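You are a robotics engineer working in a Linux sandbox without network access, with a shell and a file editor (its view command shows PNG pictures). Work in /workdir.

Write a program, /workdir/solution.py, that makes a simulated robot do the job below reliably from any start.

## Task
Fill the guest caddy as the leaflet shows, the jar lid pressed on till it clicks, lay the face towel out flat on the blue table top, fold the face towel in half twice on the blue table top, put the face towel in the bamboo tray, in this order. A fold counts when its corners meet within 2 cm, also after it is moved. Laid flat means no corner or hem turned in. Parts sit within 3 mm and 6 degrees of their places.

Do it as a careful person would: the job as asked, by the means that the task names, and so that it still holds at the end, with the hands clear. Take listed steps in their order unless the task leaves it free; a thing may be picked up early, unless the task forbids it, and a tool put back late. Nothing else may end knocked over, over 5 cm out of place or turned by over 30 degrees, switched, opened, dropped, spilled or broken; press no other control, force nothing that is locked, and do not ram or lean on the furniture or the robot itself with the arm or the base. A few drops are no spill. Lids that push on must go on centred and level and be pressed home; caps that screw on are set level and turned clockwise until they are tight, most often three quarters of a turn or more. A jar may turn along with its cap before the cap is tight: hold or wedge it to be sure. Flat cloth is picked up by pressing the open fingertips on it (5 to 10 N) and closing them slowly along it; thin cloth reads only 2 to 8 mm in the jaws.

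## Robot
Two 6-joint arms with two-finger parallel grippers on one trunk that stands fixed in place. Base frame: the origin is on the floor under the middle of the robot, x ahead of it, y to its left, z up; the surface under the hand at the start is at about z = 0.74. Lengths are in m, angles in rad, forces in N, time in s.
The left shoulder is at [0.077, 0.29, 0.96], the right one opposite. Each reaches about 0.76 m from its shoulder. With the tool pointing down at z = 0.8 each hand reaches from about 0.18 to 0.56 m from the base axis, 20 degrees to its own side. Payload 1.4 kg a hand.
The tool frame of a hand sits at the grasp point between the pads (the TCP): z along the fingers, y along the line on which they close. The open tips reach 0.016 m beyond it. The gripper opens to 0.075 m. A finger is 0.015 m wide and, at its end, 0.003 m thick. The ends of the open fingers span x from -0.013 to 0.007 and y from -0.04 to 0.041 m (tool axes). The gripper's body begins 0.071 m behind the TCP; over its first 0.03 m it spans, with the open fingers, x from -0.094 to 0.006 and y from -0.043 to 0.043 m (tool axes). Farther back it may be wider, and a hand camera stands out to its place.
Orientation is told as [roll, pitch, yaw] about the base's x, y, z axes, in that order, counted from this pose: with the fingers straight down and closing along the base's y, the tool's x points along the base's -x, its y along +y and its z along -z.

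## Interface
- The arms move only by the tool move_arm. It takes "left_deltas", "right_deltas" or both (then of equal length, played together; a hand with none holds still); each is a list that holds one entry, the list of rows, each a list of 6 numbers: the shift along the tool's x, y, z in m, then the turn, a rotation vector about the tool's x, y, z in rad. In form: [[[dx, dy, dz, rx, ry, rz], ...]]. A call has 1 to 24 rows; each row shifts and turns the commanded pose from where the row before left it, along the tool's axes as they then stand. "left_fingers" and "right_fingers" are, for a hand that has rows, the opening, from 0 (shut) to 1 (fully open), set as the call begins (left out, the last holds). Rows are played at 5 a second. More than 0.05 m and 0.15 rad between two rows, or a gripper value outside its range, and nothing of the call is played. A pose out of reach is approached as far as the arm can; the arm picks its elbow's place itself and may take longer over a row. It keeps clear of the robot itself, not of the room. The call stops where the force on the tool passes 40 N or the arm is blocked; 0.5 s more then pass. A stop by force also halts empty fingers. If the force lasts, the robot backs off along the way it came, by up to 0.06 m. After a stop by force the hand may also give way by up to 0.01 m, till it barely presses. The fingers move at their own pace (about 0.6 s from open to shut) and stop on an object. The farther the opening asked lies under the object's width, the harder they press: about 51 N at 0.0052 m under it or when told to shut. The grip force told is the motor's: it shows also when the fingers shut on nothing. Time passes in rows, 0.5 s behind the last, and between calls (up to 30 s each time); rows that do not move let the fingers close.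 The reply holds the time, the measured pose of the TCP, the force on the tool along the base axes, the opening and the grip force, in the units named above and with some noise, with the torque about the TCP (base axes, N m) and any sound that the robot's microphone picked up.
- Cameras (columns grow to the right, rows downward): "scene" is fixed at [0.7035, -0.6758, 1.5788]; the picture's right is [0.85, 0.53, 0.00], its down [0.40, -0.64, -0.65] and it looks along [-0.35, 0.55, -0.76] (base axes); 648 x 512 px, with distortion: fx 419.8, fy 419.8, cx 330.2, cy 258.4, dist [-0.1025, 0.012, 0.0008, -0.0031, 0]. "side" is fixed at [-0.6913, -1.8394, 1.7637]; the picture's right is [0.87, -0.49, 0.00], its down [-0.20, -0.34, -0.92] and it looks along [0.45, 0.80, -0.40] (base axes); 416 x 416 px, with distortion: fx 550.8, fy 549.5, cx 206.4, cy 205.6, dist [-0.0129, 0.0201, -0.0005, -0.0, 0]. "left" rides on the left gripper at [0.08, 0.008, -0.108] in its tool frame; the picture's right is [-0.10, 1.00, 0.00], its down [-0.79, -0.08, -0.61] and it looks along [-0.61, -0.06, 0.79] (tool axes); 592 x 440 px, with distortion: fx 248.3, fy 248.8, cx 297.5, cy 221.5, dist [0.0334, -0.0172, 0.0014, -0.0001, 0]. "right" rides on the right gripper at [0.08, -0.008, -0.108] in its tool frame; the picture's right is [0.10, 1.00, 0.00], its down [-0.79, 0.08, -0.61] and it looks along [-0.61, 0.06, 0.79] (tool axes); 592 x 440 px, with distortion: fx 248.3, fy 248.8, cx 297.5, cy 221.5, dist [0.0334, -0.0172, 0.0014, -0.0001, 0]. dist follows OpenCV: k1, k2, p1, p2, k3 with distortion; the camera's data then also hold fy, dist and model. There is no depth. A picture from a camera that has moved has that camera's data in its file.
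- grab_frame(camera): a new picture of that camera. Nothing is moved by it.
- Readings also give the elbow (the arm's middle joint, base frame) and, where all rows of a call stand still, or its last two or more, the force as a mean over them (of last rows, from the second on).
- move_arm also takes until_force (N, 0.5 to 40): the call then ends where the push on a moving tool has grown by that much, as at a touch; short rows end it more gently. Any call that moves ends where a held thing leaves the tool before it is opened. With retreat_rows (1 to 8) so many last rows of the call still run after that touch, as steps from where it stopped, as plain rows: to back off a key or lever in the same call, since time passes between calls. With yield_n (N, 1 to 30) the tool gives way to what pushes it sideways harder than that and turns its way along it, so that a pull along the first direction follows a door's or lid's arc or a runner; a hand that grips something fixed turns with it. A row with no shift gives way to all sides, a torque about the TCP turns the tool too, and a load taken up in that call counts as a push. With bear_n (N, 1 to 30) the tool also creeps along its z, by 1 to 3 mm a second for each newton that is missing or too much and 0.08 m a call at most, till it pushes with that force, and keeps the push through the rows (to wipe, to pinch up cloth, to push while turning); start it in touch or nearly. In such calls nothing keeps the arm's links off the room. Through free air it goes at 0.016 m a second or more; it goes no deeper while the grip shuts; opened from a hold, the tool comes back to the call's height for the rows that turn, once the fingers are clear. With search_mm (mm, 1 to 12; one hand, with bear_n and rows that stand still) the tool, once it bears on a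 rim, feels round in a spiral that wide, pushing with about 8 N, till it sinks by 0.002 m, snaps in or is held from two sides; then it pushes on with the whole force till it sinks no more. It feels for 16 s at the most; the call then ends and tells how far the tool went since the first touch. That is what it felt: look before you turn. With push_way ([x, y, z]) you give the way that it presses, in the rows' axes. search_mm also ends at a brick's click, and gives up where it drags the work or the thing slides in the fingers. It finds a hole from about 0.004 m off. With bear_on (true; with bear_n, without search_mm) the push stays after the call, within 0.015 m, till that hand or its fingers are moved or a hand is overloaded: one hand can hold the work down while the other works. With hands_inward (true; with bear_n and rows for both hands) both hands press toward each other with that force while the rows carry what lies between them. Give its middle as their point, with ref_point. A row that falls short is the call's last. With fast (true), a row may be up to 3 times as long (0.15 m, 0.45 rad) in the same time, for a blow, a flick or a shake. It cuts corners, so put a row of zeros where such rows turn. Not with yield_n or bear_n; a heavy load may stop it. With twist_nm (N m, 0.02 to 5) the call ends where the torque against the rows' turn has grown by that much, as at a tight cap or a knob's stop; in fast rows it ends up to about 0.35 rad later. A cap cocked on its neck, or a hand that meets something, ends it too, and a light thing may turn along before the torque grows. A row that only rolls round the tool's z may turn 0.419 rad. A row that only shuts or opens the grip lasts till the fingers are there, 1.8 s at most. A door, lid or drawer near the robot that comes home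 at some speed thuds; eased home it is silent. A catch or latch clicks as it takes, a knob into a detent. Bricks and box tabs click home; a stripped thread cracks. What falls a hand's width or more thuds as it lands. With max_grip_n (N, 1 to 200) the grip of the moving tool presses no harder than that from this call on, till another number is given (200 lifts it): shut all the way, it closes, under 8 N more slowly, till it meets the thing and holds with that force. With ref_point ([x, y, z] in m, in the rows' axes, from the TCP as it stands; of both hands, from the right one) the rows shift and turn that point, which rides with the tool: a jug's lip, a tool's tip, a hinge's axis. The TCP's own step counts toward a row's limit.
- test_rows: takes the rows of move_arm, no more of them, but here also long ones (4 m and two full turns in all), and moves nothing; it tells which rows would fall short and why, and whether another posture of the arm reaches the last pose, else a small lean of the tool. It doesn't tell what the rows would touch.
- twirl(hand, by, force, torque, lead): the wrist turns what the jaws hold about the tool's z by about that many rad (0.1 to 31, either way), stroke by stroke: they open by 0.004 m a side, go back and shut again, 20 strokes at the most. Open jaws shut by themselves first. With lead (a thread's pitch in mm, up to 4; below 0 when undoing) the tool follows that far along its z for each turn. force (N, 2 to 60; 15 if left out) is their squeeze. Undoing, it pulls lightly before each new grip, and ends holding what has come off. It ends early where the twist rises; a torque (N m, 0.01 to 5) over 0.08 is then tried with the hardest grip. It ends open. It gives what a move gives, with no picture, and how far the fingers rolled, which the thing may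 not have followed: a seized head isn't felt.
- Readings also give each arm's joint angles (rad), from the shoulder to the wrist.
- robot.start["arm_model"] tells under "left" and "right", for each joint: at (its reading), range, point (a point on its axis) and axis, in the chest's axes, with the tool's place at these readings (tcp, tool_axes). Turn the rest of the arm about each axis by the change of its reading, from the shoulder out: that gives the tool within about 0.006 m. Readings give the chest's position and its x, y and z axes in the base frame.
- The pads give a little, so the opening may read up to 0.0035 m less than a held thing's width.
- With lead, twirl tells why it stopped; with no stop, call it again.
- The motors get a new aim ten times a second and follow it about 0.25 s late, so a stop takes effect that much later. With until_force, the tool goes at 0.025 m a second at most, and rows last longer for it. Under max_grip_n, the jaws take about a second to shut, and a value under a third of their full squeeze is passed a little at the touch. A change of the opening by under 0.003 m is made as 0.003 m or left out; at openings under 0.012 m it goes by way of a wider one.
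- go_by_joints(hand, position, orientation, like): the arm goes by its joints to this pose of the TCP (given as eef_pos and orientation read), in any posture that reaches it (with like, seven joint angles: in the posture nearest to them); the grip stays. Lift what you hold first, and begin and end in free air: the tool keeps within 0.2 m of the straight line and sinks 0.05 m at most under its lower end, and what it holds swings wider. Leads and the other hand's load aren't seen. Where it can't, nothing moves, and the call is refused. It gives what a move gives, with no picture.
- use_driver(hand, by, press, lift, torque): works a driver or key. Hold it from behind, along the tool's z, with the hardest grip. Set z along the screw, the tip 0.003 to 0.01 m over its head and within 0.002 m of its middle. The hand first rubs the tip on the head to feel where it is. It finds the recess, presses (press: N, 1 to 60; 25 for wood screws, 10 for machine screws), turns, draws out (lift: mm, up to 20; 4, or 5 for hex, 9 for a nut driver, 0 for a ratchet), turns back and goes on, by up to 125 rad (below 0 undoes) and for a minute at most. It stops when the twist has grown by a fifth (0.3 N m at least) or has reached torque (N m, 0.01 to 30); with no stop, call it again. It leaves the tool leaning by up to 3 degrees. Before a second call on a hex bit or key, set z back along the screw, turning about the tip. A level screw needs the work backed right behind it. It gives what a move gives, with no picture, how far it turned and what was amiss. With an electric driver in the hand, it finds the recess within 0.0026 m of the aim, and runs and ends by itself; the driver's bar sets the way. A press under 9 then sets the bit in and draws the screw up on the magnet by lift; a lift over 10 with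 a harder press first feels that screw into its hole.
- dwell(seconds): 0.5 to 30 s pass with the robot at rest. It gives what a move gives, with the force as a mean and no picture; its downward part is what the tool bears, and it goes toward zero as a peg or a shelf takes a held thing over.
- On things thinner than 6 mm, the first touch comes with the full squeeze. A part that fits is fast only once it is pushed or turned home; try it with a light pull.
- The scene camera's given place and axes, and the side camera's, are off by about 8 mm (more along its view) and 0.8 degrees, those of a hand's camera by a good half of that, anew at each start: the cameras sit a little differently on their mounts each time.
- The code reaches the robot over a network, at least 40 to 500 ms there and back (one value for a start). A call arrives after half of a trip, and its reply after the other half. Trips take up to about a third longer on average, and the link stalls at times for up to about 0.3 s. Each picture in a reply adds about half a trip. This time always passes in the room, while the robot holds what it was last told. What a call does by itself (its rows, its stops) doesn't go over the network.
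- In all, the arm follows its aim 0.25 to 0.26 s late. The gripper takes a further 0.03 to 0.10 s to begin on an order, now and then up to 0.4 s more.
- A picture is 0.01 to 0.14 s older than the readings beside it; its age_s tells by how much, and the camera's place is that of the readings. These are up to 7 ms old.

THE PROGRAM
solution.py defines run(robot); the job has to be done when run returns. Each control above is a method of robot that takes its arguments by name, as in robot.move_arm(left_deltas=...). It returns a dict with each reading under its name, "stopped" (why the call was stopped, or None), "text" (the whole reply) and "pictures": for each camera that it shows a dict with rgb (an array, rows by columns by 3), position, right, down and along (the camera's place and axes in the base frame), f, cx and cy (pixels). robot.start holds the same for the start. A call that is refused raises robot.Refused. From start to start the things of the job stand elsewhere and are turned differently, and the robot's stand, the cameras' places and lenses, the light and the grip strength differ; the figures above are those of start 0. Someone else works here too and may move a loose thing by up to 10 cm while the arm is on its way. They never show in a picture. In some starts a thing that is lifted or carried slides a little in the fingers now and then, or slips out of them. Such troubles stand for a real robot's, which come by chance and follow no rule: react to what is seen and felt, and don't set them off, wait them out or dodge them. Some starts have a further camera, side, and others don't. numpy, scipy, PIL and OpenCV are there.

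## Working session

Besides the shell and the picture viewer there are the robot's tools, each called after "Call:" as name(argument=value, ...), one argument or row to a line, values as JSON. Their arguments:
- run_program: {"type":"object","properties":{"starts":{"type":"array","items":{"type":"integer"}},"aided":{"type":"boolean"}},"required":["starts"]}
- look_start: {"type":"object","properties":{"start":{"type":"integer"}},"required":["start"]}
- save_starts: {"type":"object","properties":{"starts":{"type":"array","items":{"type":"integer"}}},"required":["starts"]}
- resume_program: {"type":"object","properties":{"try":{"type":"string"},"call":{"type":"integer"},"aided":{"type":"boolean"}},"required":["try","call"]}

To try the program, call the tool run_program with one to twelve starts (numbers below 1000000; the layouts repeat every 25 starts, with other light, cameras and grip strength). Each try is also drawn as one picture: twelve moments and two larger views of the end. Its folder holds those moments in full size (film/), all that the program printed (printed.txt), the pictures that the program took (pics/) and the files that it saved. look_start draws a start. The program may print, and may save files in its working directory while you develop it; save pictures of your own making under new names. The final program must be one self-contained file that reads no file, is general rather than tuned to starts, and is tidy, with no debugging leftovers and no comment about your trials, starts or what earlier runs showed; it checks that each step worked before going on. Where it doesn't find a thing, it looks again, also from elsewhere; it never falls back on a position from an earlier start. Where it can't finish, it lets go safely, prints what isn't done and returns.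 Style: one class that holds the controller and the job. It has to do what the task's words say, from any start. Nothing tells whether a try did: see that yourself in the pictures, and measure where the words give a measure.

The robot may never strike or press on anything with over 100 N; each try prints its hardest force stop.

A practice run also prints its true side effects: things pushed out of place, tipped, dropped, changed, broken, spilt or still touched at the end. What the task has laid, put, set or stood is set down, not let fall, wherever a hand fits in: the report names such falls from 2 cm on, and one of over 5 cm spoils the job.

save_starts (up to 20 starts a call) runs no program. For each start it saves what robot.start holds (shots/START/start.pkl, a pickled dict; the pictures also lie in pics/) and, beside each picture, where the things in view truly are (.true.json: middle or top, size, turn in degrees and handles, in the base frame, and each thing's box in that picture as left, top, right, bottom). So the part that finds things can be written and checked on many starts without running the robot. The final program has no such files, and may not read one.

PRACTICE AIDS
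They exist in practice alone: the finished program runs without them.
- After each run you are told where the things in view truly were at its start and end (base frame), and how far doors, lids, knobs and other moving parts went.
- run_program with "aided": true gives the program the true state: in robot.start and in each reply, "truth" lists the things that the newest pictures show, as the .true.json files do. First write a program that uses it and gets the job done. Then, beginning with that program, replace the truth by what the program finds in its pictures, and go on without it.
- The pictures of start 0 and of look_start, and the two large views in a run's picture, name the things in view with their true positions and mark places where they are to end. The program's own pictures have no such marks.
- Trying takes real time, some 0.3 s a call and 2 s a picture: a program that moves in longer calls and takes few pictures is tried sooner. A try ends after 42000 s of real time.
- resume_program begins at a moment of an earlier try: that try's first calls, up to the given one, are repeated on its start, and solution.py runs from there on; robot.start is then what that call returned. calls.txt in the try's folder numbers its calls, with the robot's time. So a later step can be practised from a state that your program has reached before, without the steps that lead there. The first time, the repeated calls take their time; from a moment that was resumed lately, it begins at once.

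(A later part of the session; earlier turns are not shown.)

```bash
cd /workdir; cat src/37_body.py src/55_move.py src/57_plan.py
```

```text
# ---------------------------------------------------------------------------- keeping clear

TIP = np.array([0.001, 0.0, 0.016])   # middle of the fingers' ends, in the tool frame
PAD = np.array([-0.002, 0.0, 0.016])  # where the pads take a part, at their ends


def block(x, y, z, step=0.018):
    """Points all over a box, given by its ranges."""
    lines = [np.linspace(low, high, int((high - low) / step) + 2) for low, high in (x, y, z)]
    return np.array(list(product(*lines)))


HAND_BODY = np.vstack([
    block((-0.094, 0.007), (-0.046, 0.046), (-0.1, -0.06)),
    block((-0.076, -0.012), (-0.032, 0.032), (-0.22, -0.1), 0.03),
    block((-0.022, 0.022), (-0.03, 0.03), (-0.025, 0.0), 0.015) @ rot([0.0, 0.66, 0.0])
    + [0.08, 0.0, -0.108],
    block((0.0, 0.055), (-0.012, 0.012), (-0.145, -0.115))])
# Cuts through a finger: z, how far its front stands out along -x, and its thickness.
FINGER_CUTS = [(0.016, 0.006, 0.003), (0.008, 0.014, 0.0045), (-0.004, 0.026, 0.007),
               (-0.014, 0.037, 0.011), (-0.024, 0.048, 0.015), (-0.035, 0.062, 0.025),
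               (-0.045, 0.075, 0.035), (-0.06, 0.094, 0.035)]
FINGER = np.vstack([block((-front, 0.008), (0.0, thick), (z, z), 0.01)
                    for z, front, thick in FINGER_CUTS])


def hand_points(p, axes, opening):
    finger = FINGER + [0.0, opening / 2, 0.0]
    return np.vstack([HAND_BODY, finger, finger * [1, -1, 1]]) @ axes.T + p


def hand_mask(view, opening):
    """Where the view's own hand hides the room."""
    canvas, level = np.zeros_like(view.dark), FINGER[:, 2]
    pieces = [FINGER[(level <= low[0]) & (level >= high[0])] + [0.0, opening / 2, 0.0]
              for low, high in zip(FINGER_CUTS, FINGER_CUTS[1:])]
    draw_bodies(canvas, view, pieces + [piece * [1, -1, 1] for piece in pieces]
                + [block((-0.094, 0.007), (-0.075, 0.075), (-0.1, -0.06), 0.2)],
                view.tcp, view.tool)
    thick = cv2.morphologyEx(view.dark, cv2.MORPH_OPEN, np.ones((25, 25), np.uint8))
    thick[:len(thick) // 2] = 0
    return (cv2.dilate(canvas, np.ones((13, 13), np.uint8)) & view.dark
            | cv2.erode(canvas, np.ones((9, 9), np.uint8)) | thick)


def solid(p, axes, size, corner=0.0):
    """A box with rounded upright edges; p is the middle of its foot, size as for a shape."""
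    return Record(middle=p + axes[:, 2] * size[2] / 2, axes=axes, corner=corner,
                  half=np.array([size[0] - corner, size[1] - corner, size[2] / 2]))


def solid_of(name, thing):
    size = SHAPES[name].size
    return solid(thing.p, thing.axes, size, 0.0 if SHAPES[name].period else size[0])


def gaps(points, solids):
    """The least distance from the points to each of the solids; below zero inside it."""
    least = []
    for box in solids:
        out = np.abs((points - box.middle) @ box.axes) - box.half
        aside = norm(np.maximum(out[:, :2], 0)) + np.minimum(out[:, :2].max(1), 0) - box.corner
        out = np.column_stack([aside, out[:, 2]])
        least.append((norm(np.maximum(out, 0)) + np.minimum(out.max(1), 0)).min())
    return np.array(least or [np.inf])


def body_gap(arm, q, opening):
    """The gap between a hand and the robot's stand, its trunk and its own upper arm."""
    p, axes, joints, _ = forward(arm, q)
    upper = resampled(np.vstack([joints[0] - 0.05 * UP, joints[:3]]), 0.02, closed=False)[0]
    return min(cdist(HAND_BODY @ axes.T + p, upper).min() - 0.055,
               gaps(hand_points(p, axes, opening), [STAND, TRUNK]).min())


def arms_gap(arms, angles, opening):
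    """The gap between the two arms at these joint angles."""
    balls = []
    for hand in HANDS:
        p, axes, joints, _ = forward(arms[hand], angles[hand])
        links, points = resampled(joints[1:], 0.025, closed=False)[0], hand_points(p, axes, opening)
        balls.append((np.vstack([links, points]),
                      np.repeat([0.057, 0.01], [len(links), len(points)])))
    (left, left_radii), (right, right_radii) = balls
    return (cdist(left, right) - left_radii[:, None] - right_radii).min()


STAND = solid(np.array([0.0, 0.0, 0.77]), np.eye(3), (0.166, 0.465, 0.102))
TRUNK = solid(np.array([0.0, 0.0, 0.81]), np.eye(3), (0.065, 0.065, 0.8))


def leaflet_solid(ends, table):
    """The leaflet, which leans back from a lower edge of which this much was seen.  It may go on
    from either end, to its full width or as far as the map does not show bare table."""
    length, way = norm(ends[1] - ends[0]), unit(ends[1] - ends[0])
    more = np.arange(0.0, max(0.42 - length, 0.0) + 0.005, 0.005)[:, None]
    for i, outward in enumerate((-way, way)):
        x, y = ((ends[i] + more * outward - 0.02 * turned_left(way) - PLAN[0, 0]) / 0.001).T
        bare = map_coordinates(cv2.blur(table, (15, 15)), [x, y], order=0) > 0.6
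        ends[i] += more[np.argmax(bare) if bare.any() else -1] * outward
    axes = yawed(heading(way) - np.pi / 2) @ rot([0.0, 0.63, 0.0])
    return solid(at(ends.mean(0), TABLE) + 0.03 * axes[:, 0], axes,
                 (0.03, norm(ends[1] - ends[0]) / 2 + 0.005, 0.33))


def tip_at(tip, axes):
    """The pose that puts the fingers' ends at a place."""
    return tip - axes @ TIP, axes


def raised(pose, height):
    return pose[0] + height * UP, pose[1]


def pose_of(spot):
    return tip_at(spot.tip, tool_axes(*spot.attitude))


def plan_cost(plan):
    return sum(option.cost for option in plan.values())

    # ------------------------------------------------------------------------ moving

    def play(self, aims, fingers=None, **options):
        """Takes the hands' aims through lists of joint angles, one row each; tells of a stop."""
        aims = {hand: np.array([self.aims[hand], *angles]) for hand, angles in aims.items()}
        while True:
            rows = {hand: self.rows(hand, angles) for hand, angles in aims.items()}
            long = np.any([(norm(r[:, :3]) > 0.048) | (norm(r[:, 3:]) > 0.145)
                           for r in rows.values()], 0)
            if not long.any():
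                break
            i = np.flatnonzero(long)
            aims = {hand: np.insert(q, i + 1, (q[i] + q[i + 1]) / 2, 0) for hand, q in aims.items()}
        for hand, opening in (fingers or {}).items():
            options[hand + "_fingers"] = float(np.clip(opening / OPENING, 0.0, 1.0))
        for first in range(0, len(long), 24):
            for hand in aims:
                options[hand + "_deltas"] = [rows[hand][first:first + 24].tolist()]
            self.reading = self.robot.move_arm(**options)
            stop = self.reading["stopped"] or next(
                (key for key in self.reading if "out of reach" in key), None)
            for hand in aims:
                self.aims[hand] = aims[hand][:first + 25][-1]
                if stop or "bear_n" in options:
                    self.aims[hand] = self.angles(hand)
                    self.adrift.add(hand)
            if stop:
                break
        return stop

    def rows(self, hand, angles):
        poses = [forward(self.arms[hand], q)[:2] for q in angles]
        return np.array([[*(p2 - p1) @ axes1, *rotvec(axes1.T @ axes2)]
                         for (p1, axes1), (p2, axes2) in zip(poses, poses[1:])])

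    def force(self, hand):
        return np.array(self.reading.get(hand + "_mean force", self.reading[hand + "_wrist_force"]))

    def route(self, hand, poses, counts):
        """Joint angles along even arcs round the shoulder through true poses, in so many steps."""
        arm, angles = self.true_arm(hand), [self.angles(hand)]
        for (p, axes), count in zip(poses, counts):
            begin, (end, miss) = angles[-1], reach(arm, p, axes, 0.02)
            if miss > 0.004:
                raise Trouble(f"the {hand} hand cannot reach {np.round(p, 3)}")
            here, there = (forward(arm, q)[0] - arm.points[0] for q in (begin, end))
            swing = wrap(heading(there) - heading(here))
            for share in np.arange(1, count + 1) / count:
                q = begin + share * (end - begin)
                offset = yawed(share * swing) @ (here + share * (there @ yawed(swing) - here))
                angles.append(inverse(arm, arm.points[0] + offset, forward(arm, q)[1], q, 0.02)[0])
        return np.array(angles)

    def routes(self, paths, step):
        """Routes of equal length for hands that move together."""
        counts = []
        for hand, poses in paths.items():
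            stops = [self.pose(hand), *poses]
            counts.append([max(1.0, norm(p2 - p1) / step, norm(rotvec(axes2 @ axes1.T)) / 0.12)
                           for (p1, axes1), (p2, axes2) in zip(stops, stops[1:])])
        counts = np.ceil(np.max(counts, 0) - 1e-3).astype(int)
        return {hand: self.route(hand, poses, counts) for hand, poses in paths.items()}

    def move(self, paths, step=0.035, press=0.0, rest=0, **options):
        """Moves hands through their lists of true poses, ahead of the joints' friction.

        With press they then push down with that force; rest adds rows that stand still.
        """
        routes, aims = self.routes(paths, step), {}
        for hand, angles in routes.items():
            lag, aims[hand] = np.clip(self.aims[hand] - angles[0], -LAG, LAG), []
            for before, q in zip(angles, angles[1:]):
                lag = np.clip(lag + 4 * (q - before), -LAG, LAG)
                aims[hand].append(q + lag)
            if press:
                push = self.give(hand, angles[-1], -press * UP)
                aims[hand] += [aims[hand][-1] + push * share for share in (0.34, 0.67, 1.0)]
            aims[hand] += aims[hand][-1:] * rest
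        stop = self.play(aims, **options)
        if not stop and not press and "bear_n" not in options:
            # After a stop the robot's aim is only roughly known; a free move shows where it is.
            for hand in self.adrift & set(paths):
                self.aims[hand] = self.aims[hand] + self.angles(hand) - routes[hand][-1]
            self.adrift -= set(paths)
        return stop

    def give(self, hand, q, force):
        """How far the aim has to lie beyond the joints for the tool to push with a force."""
        tcp, _, *joints = forward(self.arms[hand], q)
        return force @ jacobian(tcp, *joints)[3:] / STIFFNESS

    def settle(self, hand, pose, within=0.001, tries=3):
        """Nudges a free hand till its readings put it at the pose."""
        for _ in range(tries):
            p, axes = self.pose(hand)
            if norm((pose[0] - p) * [1, 1, 0.5]) < within and norm(rotvec(pose[1] @ axes.T)) < 0.02:
                break
            q = self.angles(hand)
            wanted = inverse(self.true_arm(hand), *pose, q)[0]
            self.play({hand: [self.aims[hand] + wanted - q]})

    def go(self, hand, *poses, opening=None, **options):
        fingers = None if opening is None else {hand: opening}
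        return self.move({hand: poses}, fingers=fingers, **options)

    def grip(self, openings, rows=3, **options):
        """Opens or shuts fingers while the hands stand still."""
        return self.play({hand: [self.aims[hand]] * rows for hand in openings}, openings, **options)

    # ------------------------------------------------------------------------ choosing poses

    def solids(self, *but):
        return [solid_of(name, thing) for name, thing in self.things.items()
                if name not in but and name not in self.held] + [self.leaflet] * bool(self.leaflet)

    def reaches(self, hand, *poses, opening=OPENING):
        """Whether the arm takes these poses with something to spare."""
        arm = self.true_arm(hand)
        for p, axes in poses:
            if norm(p - 0.22 * axes[:, 2] - arm.points[1]) > 0.56:
                return False
            q, miss = reach(arm, p, axes, 0.08)
            if (miss > 5e-4 or body_gap(self.arms[hand], q, opening) < 0.0
                    or inverse(arm, p + 0.012 * unit(p - arm.points[1]), axes, q, 0.08)[1] > 5e-4):
                return False
        return True

    def room(self, hand, pose, opening, rise, solids):
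        """The gap that a hand keeps on its way down to a pose; -1 where it cannot get there."""
        poses = [raised(pose, height) for height in {0.0, rise / 2, rise}]
        least = min(gaps(hand_points(*pose, opening), solids).min() for pose in poses)
        return least if least > 0 and self.reaches(hand, *poses, opening=opening) else -1.0

    def apart(self, poses, opening=OPENING):
        return arms_gap(self.arms, {hand: reach(self.true_arm(hand), *poses[hand])[0]
                                    for hand in HANDS}, opening)

    def bearing(self, hand, p):
        return heading(at(p, 0.0) - self.arms[hand].points[0])

    def lifted(self, hand, pose, level):
        """The pose raised to a level, and drawn in or out as far as the arm needs for that."""
        p, axes = pose
        inward = unit(at(self.arms[hand].points[0] - p, 0.0))
        for pull in sorted(np.arange(-0.08, 0.2, 0.02), key=abs):
            high = at(p, max(p[2], level)) + pull * inward, axes
            if self.reaches(hand, high):
                return high
        return pose

    def leeway(self, paths, opening):
        """By how much moving hands keep farther from things than they should; below 0 if not."""
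        routes = self.routes(paths, 0.02)
        arms = {hand: self.true_arm(hand) for hand in HANDS}
        angles, solids, table = {hand: self.angles(hand) for hand in HANDS}, self.solids(), []
        solids += [self.heap] if self.heap else []
        for stage in zip(*routes.values()):
            angles.update(zip(routes, stage))
            row = [[arms_gap(self.arms, angles, opening) + 0.01]]
            for hand in routes:
                p, axes, joints, _ = forward(arms[hand], angles[hand])
                points = [hand_points(p, axes, opening)] + [
                    (np.vstack(SHAPES[name].bodies) @ grip.axes.T + grip.p) @ axes.T + p
                    for name, grip in self.held.items() if grip.hand == hand]
                row += [[body_gap(self.arms[hand], angles[hand], opening) + 0.01],
                        gaps(np.vstack(points), solids), gaps(joints[3:], solids) - 0.04]
            table.append(np.concatenate(row))
        wanted = np.minimum(0.02, np.minimum(table[0], table[-1]) - 0.004)
        return (np.array(table) - wanted).min()

    def travel(self, goals, opening=None):
        """Takes hands to their poses by the lowest way that is clear."""
        fingers = None if opening is None else dict.fromkeys(goals, opening)
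        width = opening or max(self.reading[hand + "_opening"] for hand in goals)
        for _ in range(2):
            ways = []
            for level in (0.0, 0.86, 0.9, 0.95, 1.0):
                paths = {hand: [self.lifted(hand, pose, level) for pose in (self.pose(hand), goal)]
                         * (level > 0) + [goal] for hand, goal in goals.items()}
                ways.append((self.leeway(paths, width), paths))
                if ways[-1][0] >= 0:
                    break
            leeway, paths = max(ways, key=lambda way: way[0])
            if leeway < -0.012 and len(goals) > 1:
                self.park("left")
                self.travel({"right": goals["right"]}, opening)
                return self.travel({"left": goals["left"]}, opening)
            if leeway < -0.012:
                raise Trouble("no clear way for the " + " and ".join(goals) + " hand")
            stop = self.move(paths, fingers=fingers)
            if not stop or all(norm(self.pose(hand)[0] - goals[hand][0]) < 0.012 for hand in goals):
                return
            if "out of reach" not in stop:
                break
        raise Trouble(stop)

    def vantage(self, hand, points):
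        """A pose from which the hand's camera shows most of the points, steeply and from near."""
        place, camera = self.cameras[hand]
        shoulder = self.arms[hand].points[0]
        facing, poses, costs = self.bearing(hand, points.mean(0)), [], []
        spots = np.array([at(shoulder + far * yawed(facing + swing)[:, 0], z) for far, swing, z in product(
            np.arange(0.2, 0.56, 0.04), (-0.6, -0.3, 0.0, 0.3, 0.6), (0.92, 0.96, 1.0, 1.04, 1.08))])
        for yaw, pitch in product(np.arange(-1.6, 1.61, 0.4), (-0.15, 0.0, 0.15, 0.3, 0.45)):
            axes = tool_axes(facing + yaw, pitch)
            eyes = spots + axes @ place
            rays = points - eyes[:, None]
            x, y, depth = np.moveaxis(rays @ axes @ camera.T, -1, 0)
            x, y = np.abs(x) / np.maximum(depth, 0.01), y / np.maximum(depth, 0.01)
            shown = (x < 1.1) & (np.abs(y) < 0.82) & ((y < -0.15) | (x > np.minimum(0.55 + 0.75 * y, 0.8)))
            cost = 3 * (1 - shown.mean(1)) + (norm(rays[..., :2]) / -rays[..., 2]).mean(1) \
                + norm(rays).mean(1)
            poses += [(spot, axes) for spot in spots]
            costs += list(np.where(eyes[:, 0] > STAND.half[0] + 0.01, cost, np.inf))
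        return next(poses[i] for i in np.argsort(costs)
                    if self.room(hand, poses[i], OPENING, 0.0, self.solids()) > 0.025)

    def rest_pose(self, hand):
        return np.array([0.29, SIDE[hand] * 0.42, 0.99]), tool_axes(SIDE[hand] * 0.3, 0.05)

    def park(self, *hands):
        """Takes empty hands out to their own sides."""
        goals = {hand: self.rest_pose(hand) for hand in hands
                 if norm(self.pose(hand)[0] - self.rest_pose(hand)[0]) > 0.03}
        if goals:
            if arms_gap(self.arms, {hand: self.angles(hand) for hand in HANDS}, OPENING) < 0.025:
                self.move({hand: [self.lifted(hand, (p + [0.0, SIDE[hand] * 0.03, 0.02], axes), 0.0)]
                           for hand in HANDS for p, axes in [self.pose(hand)]}, step=0.015)
            self.travel(goals, OPENING)
```

```bash
cd /workdir; cat src/60_find.py src/65_parts.py; cat dev/x5.py dev/spy.py dev/xw.py dev/x6.py; cat dev/build.sh dev/ed.py
```

```text
    # ------------------------------------------------------------------------ finding things

    def survey(self, hands, shift=0.0):
        """Pictures from the hands' lookouts, or from beside them."""
        views = []
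        for lookouts in zip(*(LOOKOUTS[hand] for hand in hands)):
            self.travel({hand: self.lifted(hand, (at([x + 0.4 * shift, y - SIDE[hand] * shift], 0.99),
                                                  tool_axes(yaw + 4 * shift, pitch)), 0.0)
                         for hand, (x, y, yaw, pitch) in zip(hands, lookouts)}, OPENING)
            views += [self.look(hand) for hand in hands]
        for view in views:
            self.place_camera(view)
        return views

    def see_room(self, views):
        """Finds the table's front edge and the leaflet."""
        table, _ = plan_map(views, [colour_mask(view, ["table"]) for view in views], TABLE)
        white, _ = plan_map(views, [colour_mask(view, ["white"]) for view in views], TABLE)
        beyond, _ = plan_map(views, [view.light < -0.45 for view in views], TABLE)
        ahead = PLAN[..., 0] - self.things["caddy"].p[0]
        front = straight_edge(beyond * (ahead < -0.1), table)
        leaflet = straight_edge(table * (ahead > 0.0), white)
        if front is not None:
            self.table_front = front[:, 0].max()
        if leaflet is not None:
            self.leaflet = leaflet_solid(leaflet, table)

    def see_part(self, views, name, near=None):
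        """Finds a part that stands on the table, anywhere or near a place; tells if it did."""
        def allowed(x, y):
            point = np.array([[x, y, TABLE + 0.01]])
            return (0.14 < x < self.things["caddy"].p[0] + 0.2 and -0.3 < y < 0.68
                    and gaps(point, self.solids(*SHAPES)).min() > 0.0
                    and (near is None or norm(point[0, :2] - near[:2]) < 0.16))

        hidden, found = [self.covered(view, name) for view in views], []
        for view, mask in zip(views, hidden):
            thing = locate(view, name, blob_seeds(view, name, mask, allowed), mask)
            if thing and thing.score > 0.4 and all(norm(thing.p - f.p) > 0.01 for f in found):
                found.append(thing)
        for thing in found:
            seed = [*thing.p[:2], heading(thing.axes[:, 0])]
            again = [locate(view, name, [seed], mask) for view, mask in zip(views, hidden)]
            scores = [a.score if norm(a.p - thing.p) < 0.02 else 0.0 for a in again if a]
            thing.score = np.mean(sorted(scores)[-2:])
        best = max(found, key=lambda thing: thing.score, default=None)
        if best is None or best.score < 0.55:
            return False
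        self.things[name] = best
        return True

    def fit_part(self, view, name):
        """Sharpens a standing part's place by its outline in a near view."""
        thing = self.things[name]
        turn = 0.1 if SHAPES[name].period else 1e-4
        spread = np.diag([0.004, 0.004, turn, 0.004, 0.004, 0.0007]) ** 2
        fit = fit_thing(view, name, thing.p, thing.axes, spread, self.covered(view, name))
        if fit.share > 0.4:
            self.things[name] = Record(p=at(fit.p, thing.p[2]), axes=yawed(heading(fit.axes[:, 0])))
        return fit

    def find(self, names, hands=("left",)):
        """Looks for things from ever new places till all are found."""
        for shift in (0.0, 0.05, -0.05):
            views = self.survey(hands, shift)
            if "caddy" in self.things:
                if self.leaflet is None:
                    self.see_room(views)
                for name in names:
                    if name in SEATS and name not in self.things:
                        self.see_part(views, name)
            if all(name in self.things for name in names):
                return views
        raise Trouble("cannot find the " + ", ".join(n for n in names if n not in self.things))

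    # ------------------------------------------------------------------------ the caddy's parts

    def seat(self, name):
        """The pose in which a part belongs."""
        caddy, (along, height) = self.things["caddy"], SEATS[name]
        return Record(p=caddy.p + caddy.axes @ [0.0, along, height], axes=caddy.axes)

    def hold_pose(self, name, thing, yaw, pitch):
        axes = tool_axes(yaw, pitch)
        return thing.p + HOLDS[name].height * UP - axes @ PAD, axes

    def best_hold(self, name, thing, pitch, slack, but):
        """The yaw at which the left hand best gets round a part, and how good that is."""
        facing = self.bearing("left", thing.p)
        yaws = facing + np.arange(-2.0, 2.01, 0.2)
        if SHAPES[name].period:
            yaws = heading(thing.axes[:, 0]) + np.array([0.0, np.pi])
        best, solids = (-1.0, 0.0), self.solids(name, *but)
        for yaw in sorted(wrap(yaws - facing) + facing, key=lambda y: abs(y - facing / 2)):
            bias = 0.002 * abs(yaw - facing / 2)
            if best[0] > 0.014 - bias:
                break
            room = self.room("left", self.hold_pose(name, thing, yaw, pitch),
                             HOLDS[name].width + slack, HOLDS[name].rise, solids)
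            best = max(best, (min(room, 0.014) - bias, yaw))
        return best

    def plan_hold(self, name, goal):
        """The hand's pitch, its yaw at the part, and its yaw at the goal; None if none will do."""
        plans = []
        for pitch in PITCHES:
            take, yaw = self.best_hold(name, self.things[name], pitch, 0.024, ())
            put, put_yaw = self.best_hold(name, goal, pitch, 0.01, HOLDS[name].bed)
            if min(take, put) > -0.5:
                plans.append((min(take, put) + 0.2 * (take + put) - 0.008 * abs(pitch),
                              Record(pitch=pitch, yaw=yaw, put_yaw=put_yaw, take=take, put=put)))
        return max(plans, key=lambda plan: plan[0])[1] if plans else None

    def pick(self, name, goal):
        """Takes a part off the table in a hold that also suits its goal."""
        hand, hold = "left", HOLDS[name]
        opening = min(OPENING, hold.width + 0.024)
        for _ in range(5):
            if name not in self.things:
                self.find([name])
            plan, before = self.plan_hold(name, goal), self.things[name]
            if plan is None:
                raise Trouble(f"no way to take the {name}")
            pose = self.hold_pose(name, before, plan.yaw, plan.pitch)
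            self.travel({hand: raised(pose, hold.rise)}, opening)
            view = self.look(hand)
            if not self.see_part([view], name, before.p):
                del self.things[name]
                continue
            self.fit_part(view, name)
            thing = self.things[name]
            turn = wrap(heading(thing.axes[:, 0]) - heading(before.axes[:, 0]), np.pi)
            turn *= bool(SHAPES[name].period)
            if norm(thing.p - before.p) < 0.012 and abs(turn) < 0.25:
                break
        else:
            raise Trouble(f"the {name} does not stay put")
        pose = self.hold_pose(name, thing, plan.yaw + turn, plan.pitch)
        self.go(hand, raised(pose, hold.rise - 0.005), raised(pose, 0.002), step=0.015)
        self.settle(hand, pose, 0.002, 2)
        self.fit_part(self.look(hand), name)
        p, axes = self.pose(hand)
        thing = self.things[name]
        self.grip({hand: 0.0}, max_grip_n=hold.force)
        if abs(self.reading[hand + "_opening"] - hold.width + 0.001) > 0.005:
            self.grip({hand: opening}, rows=2)
            self.go(hand, raised(pose, hold.rise), step=0.02)
            raise Trouble(f"missed the {name}")
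        across = yawed(heading(axes[:, 1]) - np.pi / 2)
        middle = (thing.p + hold.height * UP - p) @ axes * [1, 0, 1]
        self.held[name] = Record(hand=hand, p=middle - hold.height * axes[2], axes=axes.T @ across,
                                 spread=np.diag([0.01, 0.04, 0.02, 0.002, 0.0007, 0.0015]) ** 2)
        stop = self.go(hand, raised(pose, hold.rise), step=0.015)
        if stop:
            raise Trouble(stop)
        return plan

    def see_held(self, view, name):
        """Fits the part in the fingers."""
        grip = self.held[name]
        turn = np.kron(np.eye(2), view.tool)
        fit = fit_thing(view, name, view.tcp + view.tool @ grip.p, view.tool @ grip.axes,
                        turn @ grip.spread @ turn.T, self.covered(view, name))
        if fit.share > 0.4:
            grip.p, grip.axes = (fit.p - view.tcp) @ view.tool, view.tool.T @ fit.axes
        return fit

    def carry_pose(self, name, goal, yaw):
        """The pose of the hand, facing about this way, that has the held part at the goal."""
        grip = self.held[name]
        axes = goal.axes @ grip.axes.T
        turn = wrap(yaw - heading(axes[:, 1]) + np.pi / 2)
        if SHAPES[name].period:
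            turn = np.pi * round(turn / np.pi)
        axes = yawed(turn) @ axes
        return goal.p - axes @ grip.p, axes

    def insert(self, name, yaw):
        """Sets the held part into its seat."""
        hand, hold = "left", HOLDS[name]
        over = hold.depth + 0.008
        self.travel({hand: raised(self.carry_pose(name, self.seat(name), yaw), over + 0.008)})
        for _ in range(2):
            self.see_held(self.look(hand), name)
            pose = self.carry_pose(name, self.seat(name), yaw)
            self.go(hand, raised(pose, over), step=0.01)
            self.settle(hand, raised(pose, over))
        self.go(hand, pose, step=0.005, press=4.0, rest=1)
        self.look(hand)
        if self.pose(hand)[0][2] - pose[0][2] > hold.depth / 2:
            self.play({hand: [self.aims[hand]] * 2}, bear_n=8.0, search_mm=5.0,
                      push_way=(-self.pose(hand)[1][2]).tolist())
            self.look(hand)
        if name == "lid":
            for force in (12.0, 22.0, 32.0):
                self.go(hand, self.pose(hand), press=force, rest=1)
        self.go(hand, self.pose(hand))
        self.grip({hand: hold.width + 0.01}, rows=2)
        del self.held[name]
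        self.things[name] = self.seat(name)
        self.go(hand, raised(self.pose(hand), hold.rise), step=0.015)
        self.look(hand)

    def fill_caddy(self):
        for name in SEATS:
            self.insert(name, self.pick(name, self.seat(name)).put_yaw)
def main(robot):
    J = GuestCaddyJob(robot)
    J.find(['caddy', 'tray', *SEATS], HANDS)
    J.park('right')
    J.fill_caddy()
    J.park('left'); robot.grab_frame(camera='scene')
    print([n + ' ' + in_seat(J, n)[14:] for n in SEATS])
run = tapped(main)

TRUE_NAME = dict(dish='soap dish', soap='guest soap', jar='balm jar', lid='jar lid', bottle='lotion bottle', mug='tooth mug', caddy='guest caddy', tray='bamboo tray')
def mm(v): return np.round(np.asarray(v) * 1000, 1).tolist()
def true_of(J, name):
    t = next((t for t in J.robot.truth or [] if t['name'] == TRUE_NAME[name] and 'centre' in t), None)
    return t and (np.array([*t['centre'][:2], t['foot_top_z'][0]]), np.radians(t['yaw'] + 90), t['tilt'])
def versus(J, name):
    t, th = true_of(J, name), J.things.get(name)
    if not t or not th: return f'{name} none'
    per = SHAPES[name].period
    return f"{name} {mm(th.p - t[0])}" + (' %.1fdeg' % np.degrees(wrap(heading(th.axes[:, 0]) - t[1], min(per, np.pi))) if per else '')
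def in_seat(J, name):
    t, c = true_of(J, name), true_of(J, 'caddy')
    if not t or not c: return 'no truth'
    return f"true rel seat {mm((t[0] - c[0]) @ yawed(c[1]) - [0, SEATS[name][0], SEATS[name][1]])} yaw {np.degrees(wrap(t[1] - c[1], np.pi)):.0f} tilt {t[2]}"
def spy(name, say):
    if not hasattr(GuestCaddyJob, name): return
    f = getattr(GuestCaddyJob, name)
    def g(self, *a, **k):
        try: r = f(self, *a, **k)
        except Trouble as e:
            if not getattr(e, 'told', 0): log('TROUBLE in', name, e); e.told = 1
            raise
        try: s = say(self, r, *a, **k)
        except Exception as e: s = 'spy error %r' % e
        if s is not None: log(name, s)
        return r
    setattr(GuestCaddyJob, name, g)
def short(r): return r and {k: np.round(v, 3).tolist() for k, v in vars(r).items() if isinstance(v, (float, int, np.floating))}
spy('find', lambda J, r, names, *a, **k: [versus(J, n) for n in J.things] + [J.table_front, [v.landmarks for v in r]])
spy('see_part', lambda J, r, views, n, *a: f'{n} ' + ('%.2f' % J.things[n].score if r else 'NOT FOUND'))
spy('fit_part', lambda J, r, v, n: f'{versus(J, n)} share {r.share:.2f} n {r.count} {v.landmarks}')
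spy('plan_hold', lambda J, r, n, *a, **k: f'{n} {short(r)}')
spy('see_held', lambda J, r, v, n: f'{n} twist {mm(r.twist[:3] @ v.tool)} {mm(r.twist[3:] @ v.tool)} share {r.share:.2f} n {r.count} {v.landmarks} est rel seat {mm((r.p - J.seat(n).p) @ J.seat(n).axes)} {in_seat(J, n)}')
spy('settle', lambda J, r, h, pose, *a, **k: f'err {mm(J.pose(h)[0] - pose[0])} ' + ''.join(in_seat(J, n) for n in J.held))
spy('grip', lambda J, r, o, *a, **k: [(J.reading[h + '_opening'], J.reading[h + '_finger_force']) for h in o])
spy('go', lambda J, r, h, *p, **k: f"press {k['press']} err {mm(J.pose(h)[0] - p[-1][0])} F {J.force(h)} " + ''.join(in_seat(J, n) for n in J.held) if k.get('press') else None)
spy('play', lambda J, r, aims, *a, **k: 'SEARCH ' + ''.join(in_seat(J, n) for n in J.held) if 'search_mm' in k else None)
spy('travel', lambda J, r, *a, **k: None)
spy('pick', lambda J, r, n, *a, **k: None)
spy('insert', lambda J, r, n, *a, **k: f'DONE {n} {in_seat(J, n)} {versus(J, "caddy")}')
STATES = {}
_look = GuestCaddyJob.look
def look(self, hand):
    STATES[_T[1] + 1] = pickle.dumps({k: v for k, v in vars(self).items() if k not in ('robot', 'arms') and k != 'reading'} | {'reading': {k: v for k, v in self.reading.items() if k not in ('pictures', 'text')}})
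    pickle.dump(STATES, open('states.pkl', 'wb'))
    return _look(self, hand)
GuestCaddyJob.look = look

import os, re, functools, zlib
def im(v): return (np.asarray(v) * 1000).round().astype(int).tolist()
def jaws(J): return mm([J.reading[h + '_opening'] for h in HANDS])
def tw(J):
    J.robot.grab_frame(camera='scene'); t = J.robot.thing('face towel')
    return None if t is None else np.array(t['own_corners'])
def rel(J, tag):
    c = tw(J)
    if c is None: return log(tag, 'no truth')
    d = norm(c[:, None, :2] - c[:, :2])
    log(tag, im(c), 'open', J.robot.thing('face towel')['lies_open'], 'near', im(np.sort(d, 1)[:, 1]), 'wide', im(d.max()), jaws(J), [im(J.tip(h)) for h in HANDS if J.tip(h)[2] < .795])
    return c
STEP = ['', 0]
def stage(name, tag):
    f = getattr(GuestCaddyJob, name)
    def g(J, *a, **k):
        STEP[:] = tag, 0
        if tag == 'lay': log('LAY', {h: (im(o.take.tip[:2]), o.take.attitude[:2].round(2).tolist(), o.put.attitude[:2].round(2).tolist()) for h, o in a[0].items()})
        else: log('STEP', tag)
        try: return f(J, *a, **k)
        except Trouble as e: log('TROUBLE', tag, e); raise
        finally: rel(J, tag + '.end')
    setattr(GuestCaddyJob, name, g)
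for n, t in dict(lay='lay', shake_out='shake', fold_once='f1', fold_again='f2', put_in_tray='tray', put_cloth_down='down').items(): stage(n, t)
def after(name, tags):
    f = getattr(GuestCaddyJob, name)
    def g(J, *a, **k):
        r = f(J, *a, **k); STEP[1] += 1
        if STEP[0] in tags and inspect.stack()[1].function != 'let_slip': rel(J, '%s.%s%d' % (STEP[0], name[0], STEP[1]))
        return r
    setattr(GuestCaddyJob, name, g)
after('pinch', ('lay', 'f1', 'shake')); after('scoop', ('f2', 'tray')); after('carry', ('f2', 'tray'))
def _seen(J, cl, *a):
    q = quadrangle(cl); rel(J, 'look')
    return f"neat {[n for n in range(3) if neat_corners(cl, n) is not None]} seen {cl.seen.mean():.2f} area {cl.area:.4f} " + (f"{im(q.corners)} sides {im(q.sides)} missing {im(q.missing)} misfit {im(q.misfit)}" if q else '') + f" hems {[round(float(h.doubt), 1) for h in hems(cl)[:3]]}"
spy('see_towel', _seen)
def _logged(f):
    def g(v, c, *a, **k):
        r = f(v, c, *a, **k); log('near', v.hand, im(r), im(r - c.xy)); return r
    return g
near_corner = _logged(near_corner); square_corner = _logged(square_corner)
def start_number(robot):
    m = re.search(r'start(\d+)', os.getcwd()); log('cwd', os.getcwd())
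    return int(m.group(1)) if m else zlib.crc32(repr(robot.start['left_joint angles']).encode() + repr(robot.start['right_eef_pos']).encode())
def vary(name, **k):
    log('VARIANT', name, k); setattr(GuestCaddyJob, name, functools.partialmethod(getattr(GuestCaddyJob, name), **k))
def towel_job(robot):
    J = GuestCaddyJob(robot)
    J.find(['caddy', 'tray'], HANDS)
    for n in SEATS:
        t = true_of(J, n)
        if t: J.things[n] = Record(p=t[0], axes=yawed(t[1]))
    return J
PATHS = dict(D=((.085, .025), (.08, .01), (-.02, -.035)), E=((.065, .025), (.06, -.005), (-.03, -.04)))
DROPS = [(.17, 0., ((.16, .14), (.115, .1)), .42, ((.055, .045), (.025, .028), (.005, .018))),
         (.21, 0., ((.2, .14), (.14, .11)), .42, ((.06, .05), (.03, .028), (.005, .018))),
         (.23, .4, ((.21, .135), (.13, .1)), .6, ((.06, .045), (.035, .022), (.005, .016)))]
after('carry', ('lay', 'f1'))
def true_flat(J):
    c = tw(J)[:, :2]; o = np.argsort([heading(p - c.mean(0)) for p in c]); c = c[o]
    c = np.roll(c, -np.argmin(c @ [1., -1.]), 0); s = norm(np.roll(c, -1, 0) - c)
    return c, s.min() > .28 and min(s[1], s[3]) > .285 and J.robot.thing('face towel')['lies_open'] > .97
def main(robot):
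    n = start_number(robot); k = n // 25 + n % 25
    order = [(0, 1, 2), (2, 0, 1), (1, 0, 2), (0, 2, 1)][k % 4]; log('VARIANT', order)
    vary('fold_once', drops=[DROPS[i] for i in order])
    J = towel_job(robot); sq = J.towel_place()
    for i in range(5):
        c, neat = true_flat(J)
        if neat and i >= 1: break
        if J.robot.thing('face towel')['lies_open'] > .9:
            plan = J.plan_lay(Record(ends=corners_of(c)[:2]), sq)
        else:
            cl = J.see_towel(sq + [.04, 0]); plan = J.best_lay(cl, sq)
        v = 'DE'[(n // 25 + i) % 2]; log('PATH', v)
        try: J.lay(plan, sq, PATHS[v]) if plan else J.shake_out(cl, sq, 0)
        except Trouble: J.put_cloth_down(sq)
    else: return
    pts = c
    for i, f in enumerate((J.fold_once, J.fold_again, J.put_in_tray)):
        cl = J.see_towel(pts, CLOTH + (0, .003, .008)[i])
        pts = f(quadrangle(cl).corners, sq)
    J.see_towel(pts, CLOTH + .012); J.park(*HANDS); rel(J, 'END')
run = tapped(main)
#!/bin/bash
# usage: build.sh [experiment files...]; with none: the clean solution
cd /workdir
if [ $# -eq 0 ]; then cat src/*.py > solution.py; else cat src/*.py dev/harness.py "$@" > solution.py; fi
python -m py_compile solution.py && wc -l solution.py
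def edit(p,*pairs):
    p='/workdir/'+p; s=open(p).read()
    for pr in pairs:
        if len(pr)==2:
            assert s.count(pr[0])>=1,(p,pr[0]); s=s.replace(*pr)
        else:
            a=s.index(pr[0]); b=s.index(pr[1],a+1) if pr[1] else len(s); s=s[:a]+pr[2]+s[b:]
    open(p,'w').write(s)
```

```bash
cd /workdir; cat dev/harness.py dev/smoke.py dev/lg.sh dev/seq.sh; cat dev/t_plan.py
```

```text
# ============================================================================ DEV HARNESS
import pickle, time, traceback, inspect
np.set_printoptions(precision=3, suppress=True, linewidth=200)
_LOG = open('log.txt', 'w')
_T = [0.0, 0]; EXTRA = {}
def log(*a):
    print('[%d %.0f]' % (_T[1], _T[0]), *a, file=_LOG, flush=True)
class Tap:
    def __init__(s, robot):
        s.r = robot; s.start = robot.start; s.Refused = robot.Refused; s.calls = []; s.truth = robot.start.get('truth')
    def __getattr__(s, name):
        f = getattr(s.r, name)
        def call(**kw):
            t0 = time.process_time()
            r = f(**kw)
            _T[1] += 1; _T[0] = r.get('time_s', _T[0])
            if r.get('truth'): s.truth = r['truth']
            rr = dict(r)
            if r.get('pictures'):
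                rr['pictures'] = {c: {**p, 'rgb': cv2.imencode('.png', np.ascontiguousarray(p['rgb']))[1]} for c, p in r['pictures'].items()}
            s.calls.append((name, kw, rr))
            if r.get('stopped'): log('STOP', r['stopped'])
            for line in r['text'].split('\n'):
                if 'heard' in line or 'first touch' in line or 'out of reach' in line: log('TEXT', line[:300])
            return r
        return call
    def thing(s, name):
        return next((t for t in s.truth or [] if t['name'] == name), None)
def tapped(main):
    def run(robot):
        tap = Tap(robot)
        try:
            main(tap)
        except Exception:
            log(traceback.format_exc()); print(traceback.format_exc()[-90:])
        pickle.dump(dict(start=robot.start, calls=tap.calls, **EXTRA), open('log.pkl', 'wb'))
    return run
import sys,os,pickle,cv2,numpy as np
D=pickle.load(open('/workdir/runs/%s/log.pkl'%(sys.argv[1] if len(sys.argv)>1 else '015_start1'),'rb'))
os.makedirs('/tmp/smoke_start1',exist_ok=True); os.chdir('/tmp/smoke_start1')
for n,kw,rr in D['calls']:
    for p in (rr.get('pictures') or {}).values(): p['rgb']=cv2.imdecode(p['rgb'],1)
class R:
    Refused=RuntimeError; start=D['start']; i=0; n=0
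    def __getattr__(s,name):
        def call(**kw):
            s.n+=1
            if s.n>int(sys.argv[2] if len(sys.argv)>2 else 45): raise SystemError('smoke done')
            j=next(j for j in range(s.i,len(D['calls'])) if D['calls'][j][0]==name and D['calls'][j][1].get('camera')==kw.get('camera'))
            if kw.get('camera')!='scene': s.i=j+1
            return D['calls'][j][2]
        return call
g={}; exec(compile(open('/workdir/solution.py').read(),'solution.py','exec'),g); g['run'](R())
print(os.popen('cut -c1-170 log.txt | grep -v "^  " | tail -12').read())
#!/bin/bash
# lg.sh RUN pattern width starts...
r=$1; pat=$2; w=$3; shift 3
for d in /workdir/runs/${r}_start*; do s=${d##*start}; if [ $# -gt 0 ] && [[ ! " $* " =~ " $s " ]]; then continue; fi; echo "== $s"; grep -E "$pat" $d/log.txt | sed 's/array//g; s/np.float64//g; s/, /,/g' | cut -c1-$w; done
#!/bin/bash
# seq.sh RUN: one line per start with the steps and how open the towel lay after each
for d in /workdir/runs/${1}_start*; do echo -n "${d##*start}: "; grep -E '^\[[0-9]+ [0-9]+\] ([a-z0-9]+\.end|END|TROUBLE [a-z0-9]+ )' $d/log.txt | grep -v 'TROUBLE in' | sed -E 's/^\[([0-9]+) [0-9]+\] (f2|tray)\.end .*wide ([0-9]+).*/\2@\1(w\3)/; s/^\[([0-9]+) [0-9]+\] f1\.end .*near \[([0-9, ]+)\].*/f1@\1(\2)/; s/^\[([0-9]+) [0-9]+\] ([a-z0-9]+)\.end .*open ([0-9.]+) .*/\2@\1(\3)/; s/^\[[0-9 ]+\] TROUBLE.*/!/; s/^\[[0-9 ]+\] END.*wide ([0-9]+).*/END(w\1)/; s/, /,/g' | tr '\n' ' '; echo; done
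from lib import *
def true_job(s):
    J=GuestCaddyJob(Fake(load(s%25))); T=layout(s)
    if 'guest caddy' not in T:
        t=T['bamboo tray']['centre']; T['guest caddy']=dict(centre=[t[0]+.075,t[1]+.66],foot_top_z=[.74],yaw=-90)
    c=T['guest caddy']['centre']; T.setdefault('leaflet',dict(centre=[c[0]+.19,c[1]-.06,.87],yaw=-90))
    for k,t in T.items():
        if NAMES.get(k) in SHAPES: p,a=true_pose(t); J.things[NAMES[k]]=Record(p=p,axes=a)
    t=T['leaflet']; a=yawed(np.radians(t['yaw']+90)); m=np.array(t['centre'])-a[:,0]*.0965
    J.leaflet=leaflet_solid(np.array([m-.21*a[:,1],m+.21*a[:,1]])[:,:2],np.ones((9,9),np.float32))
    J.table_front=J.things['caddy'].p[0]+.1-.375
    return J,T
if __name__=='__main__':
  for s in [1,2,5,7,8,9,11,12,14,18,19,20,21,22,24]:
    J,T=true_job(s)
    
    t0=time.time(); out=[]
    for n in SEATS:
        if n not in J.things: out.append(n+' ?'); J.things[n]=J.seat(n); continue
        P=J.plan_hold(n,J.seat(n)); p=J.things[n].p
        out.append('%s NONE(%.2f,%.2f)'%(n,*p[:2]) if P is None else '%s %.2f %+.1f %+.1f %2.0f %2.0f'%(n[:2],P.pitch,P.yaw,P.put_yaw,P.take*1000,P.put*1000)); J.things[n]=J.seat(n)
    print(s,J.things['caddy'].p[:2],' | '.join(out),'%.0fs'%(time.time()-t0))
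```

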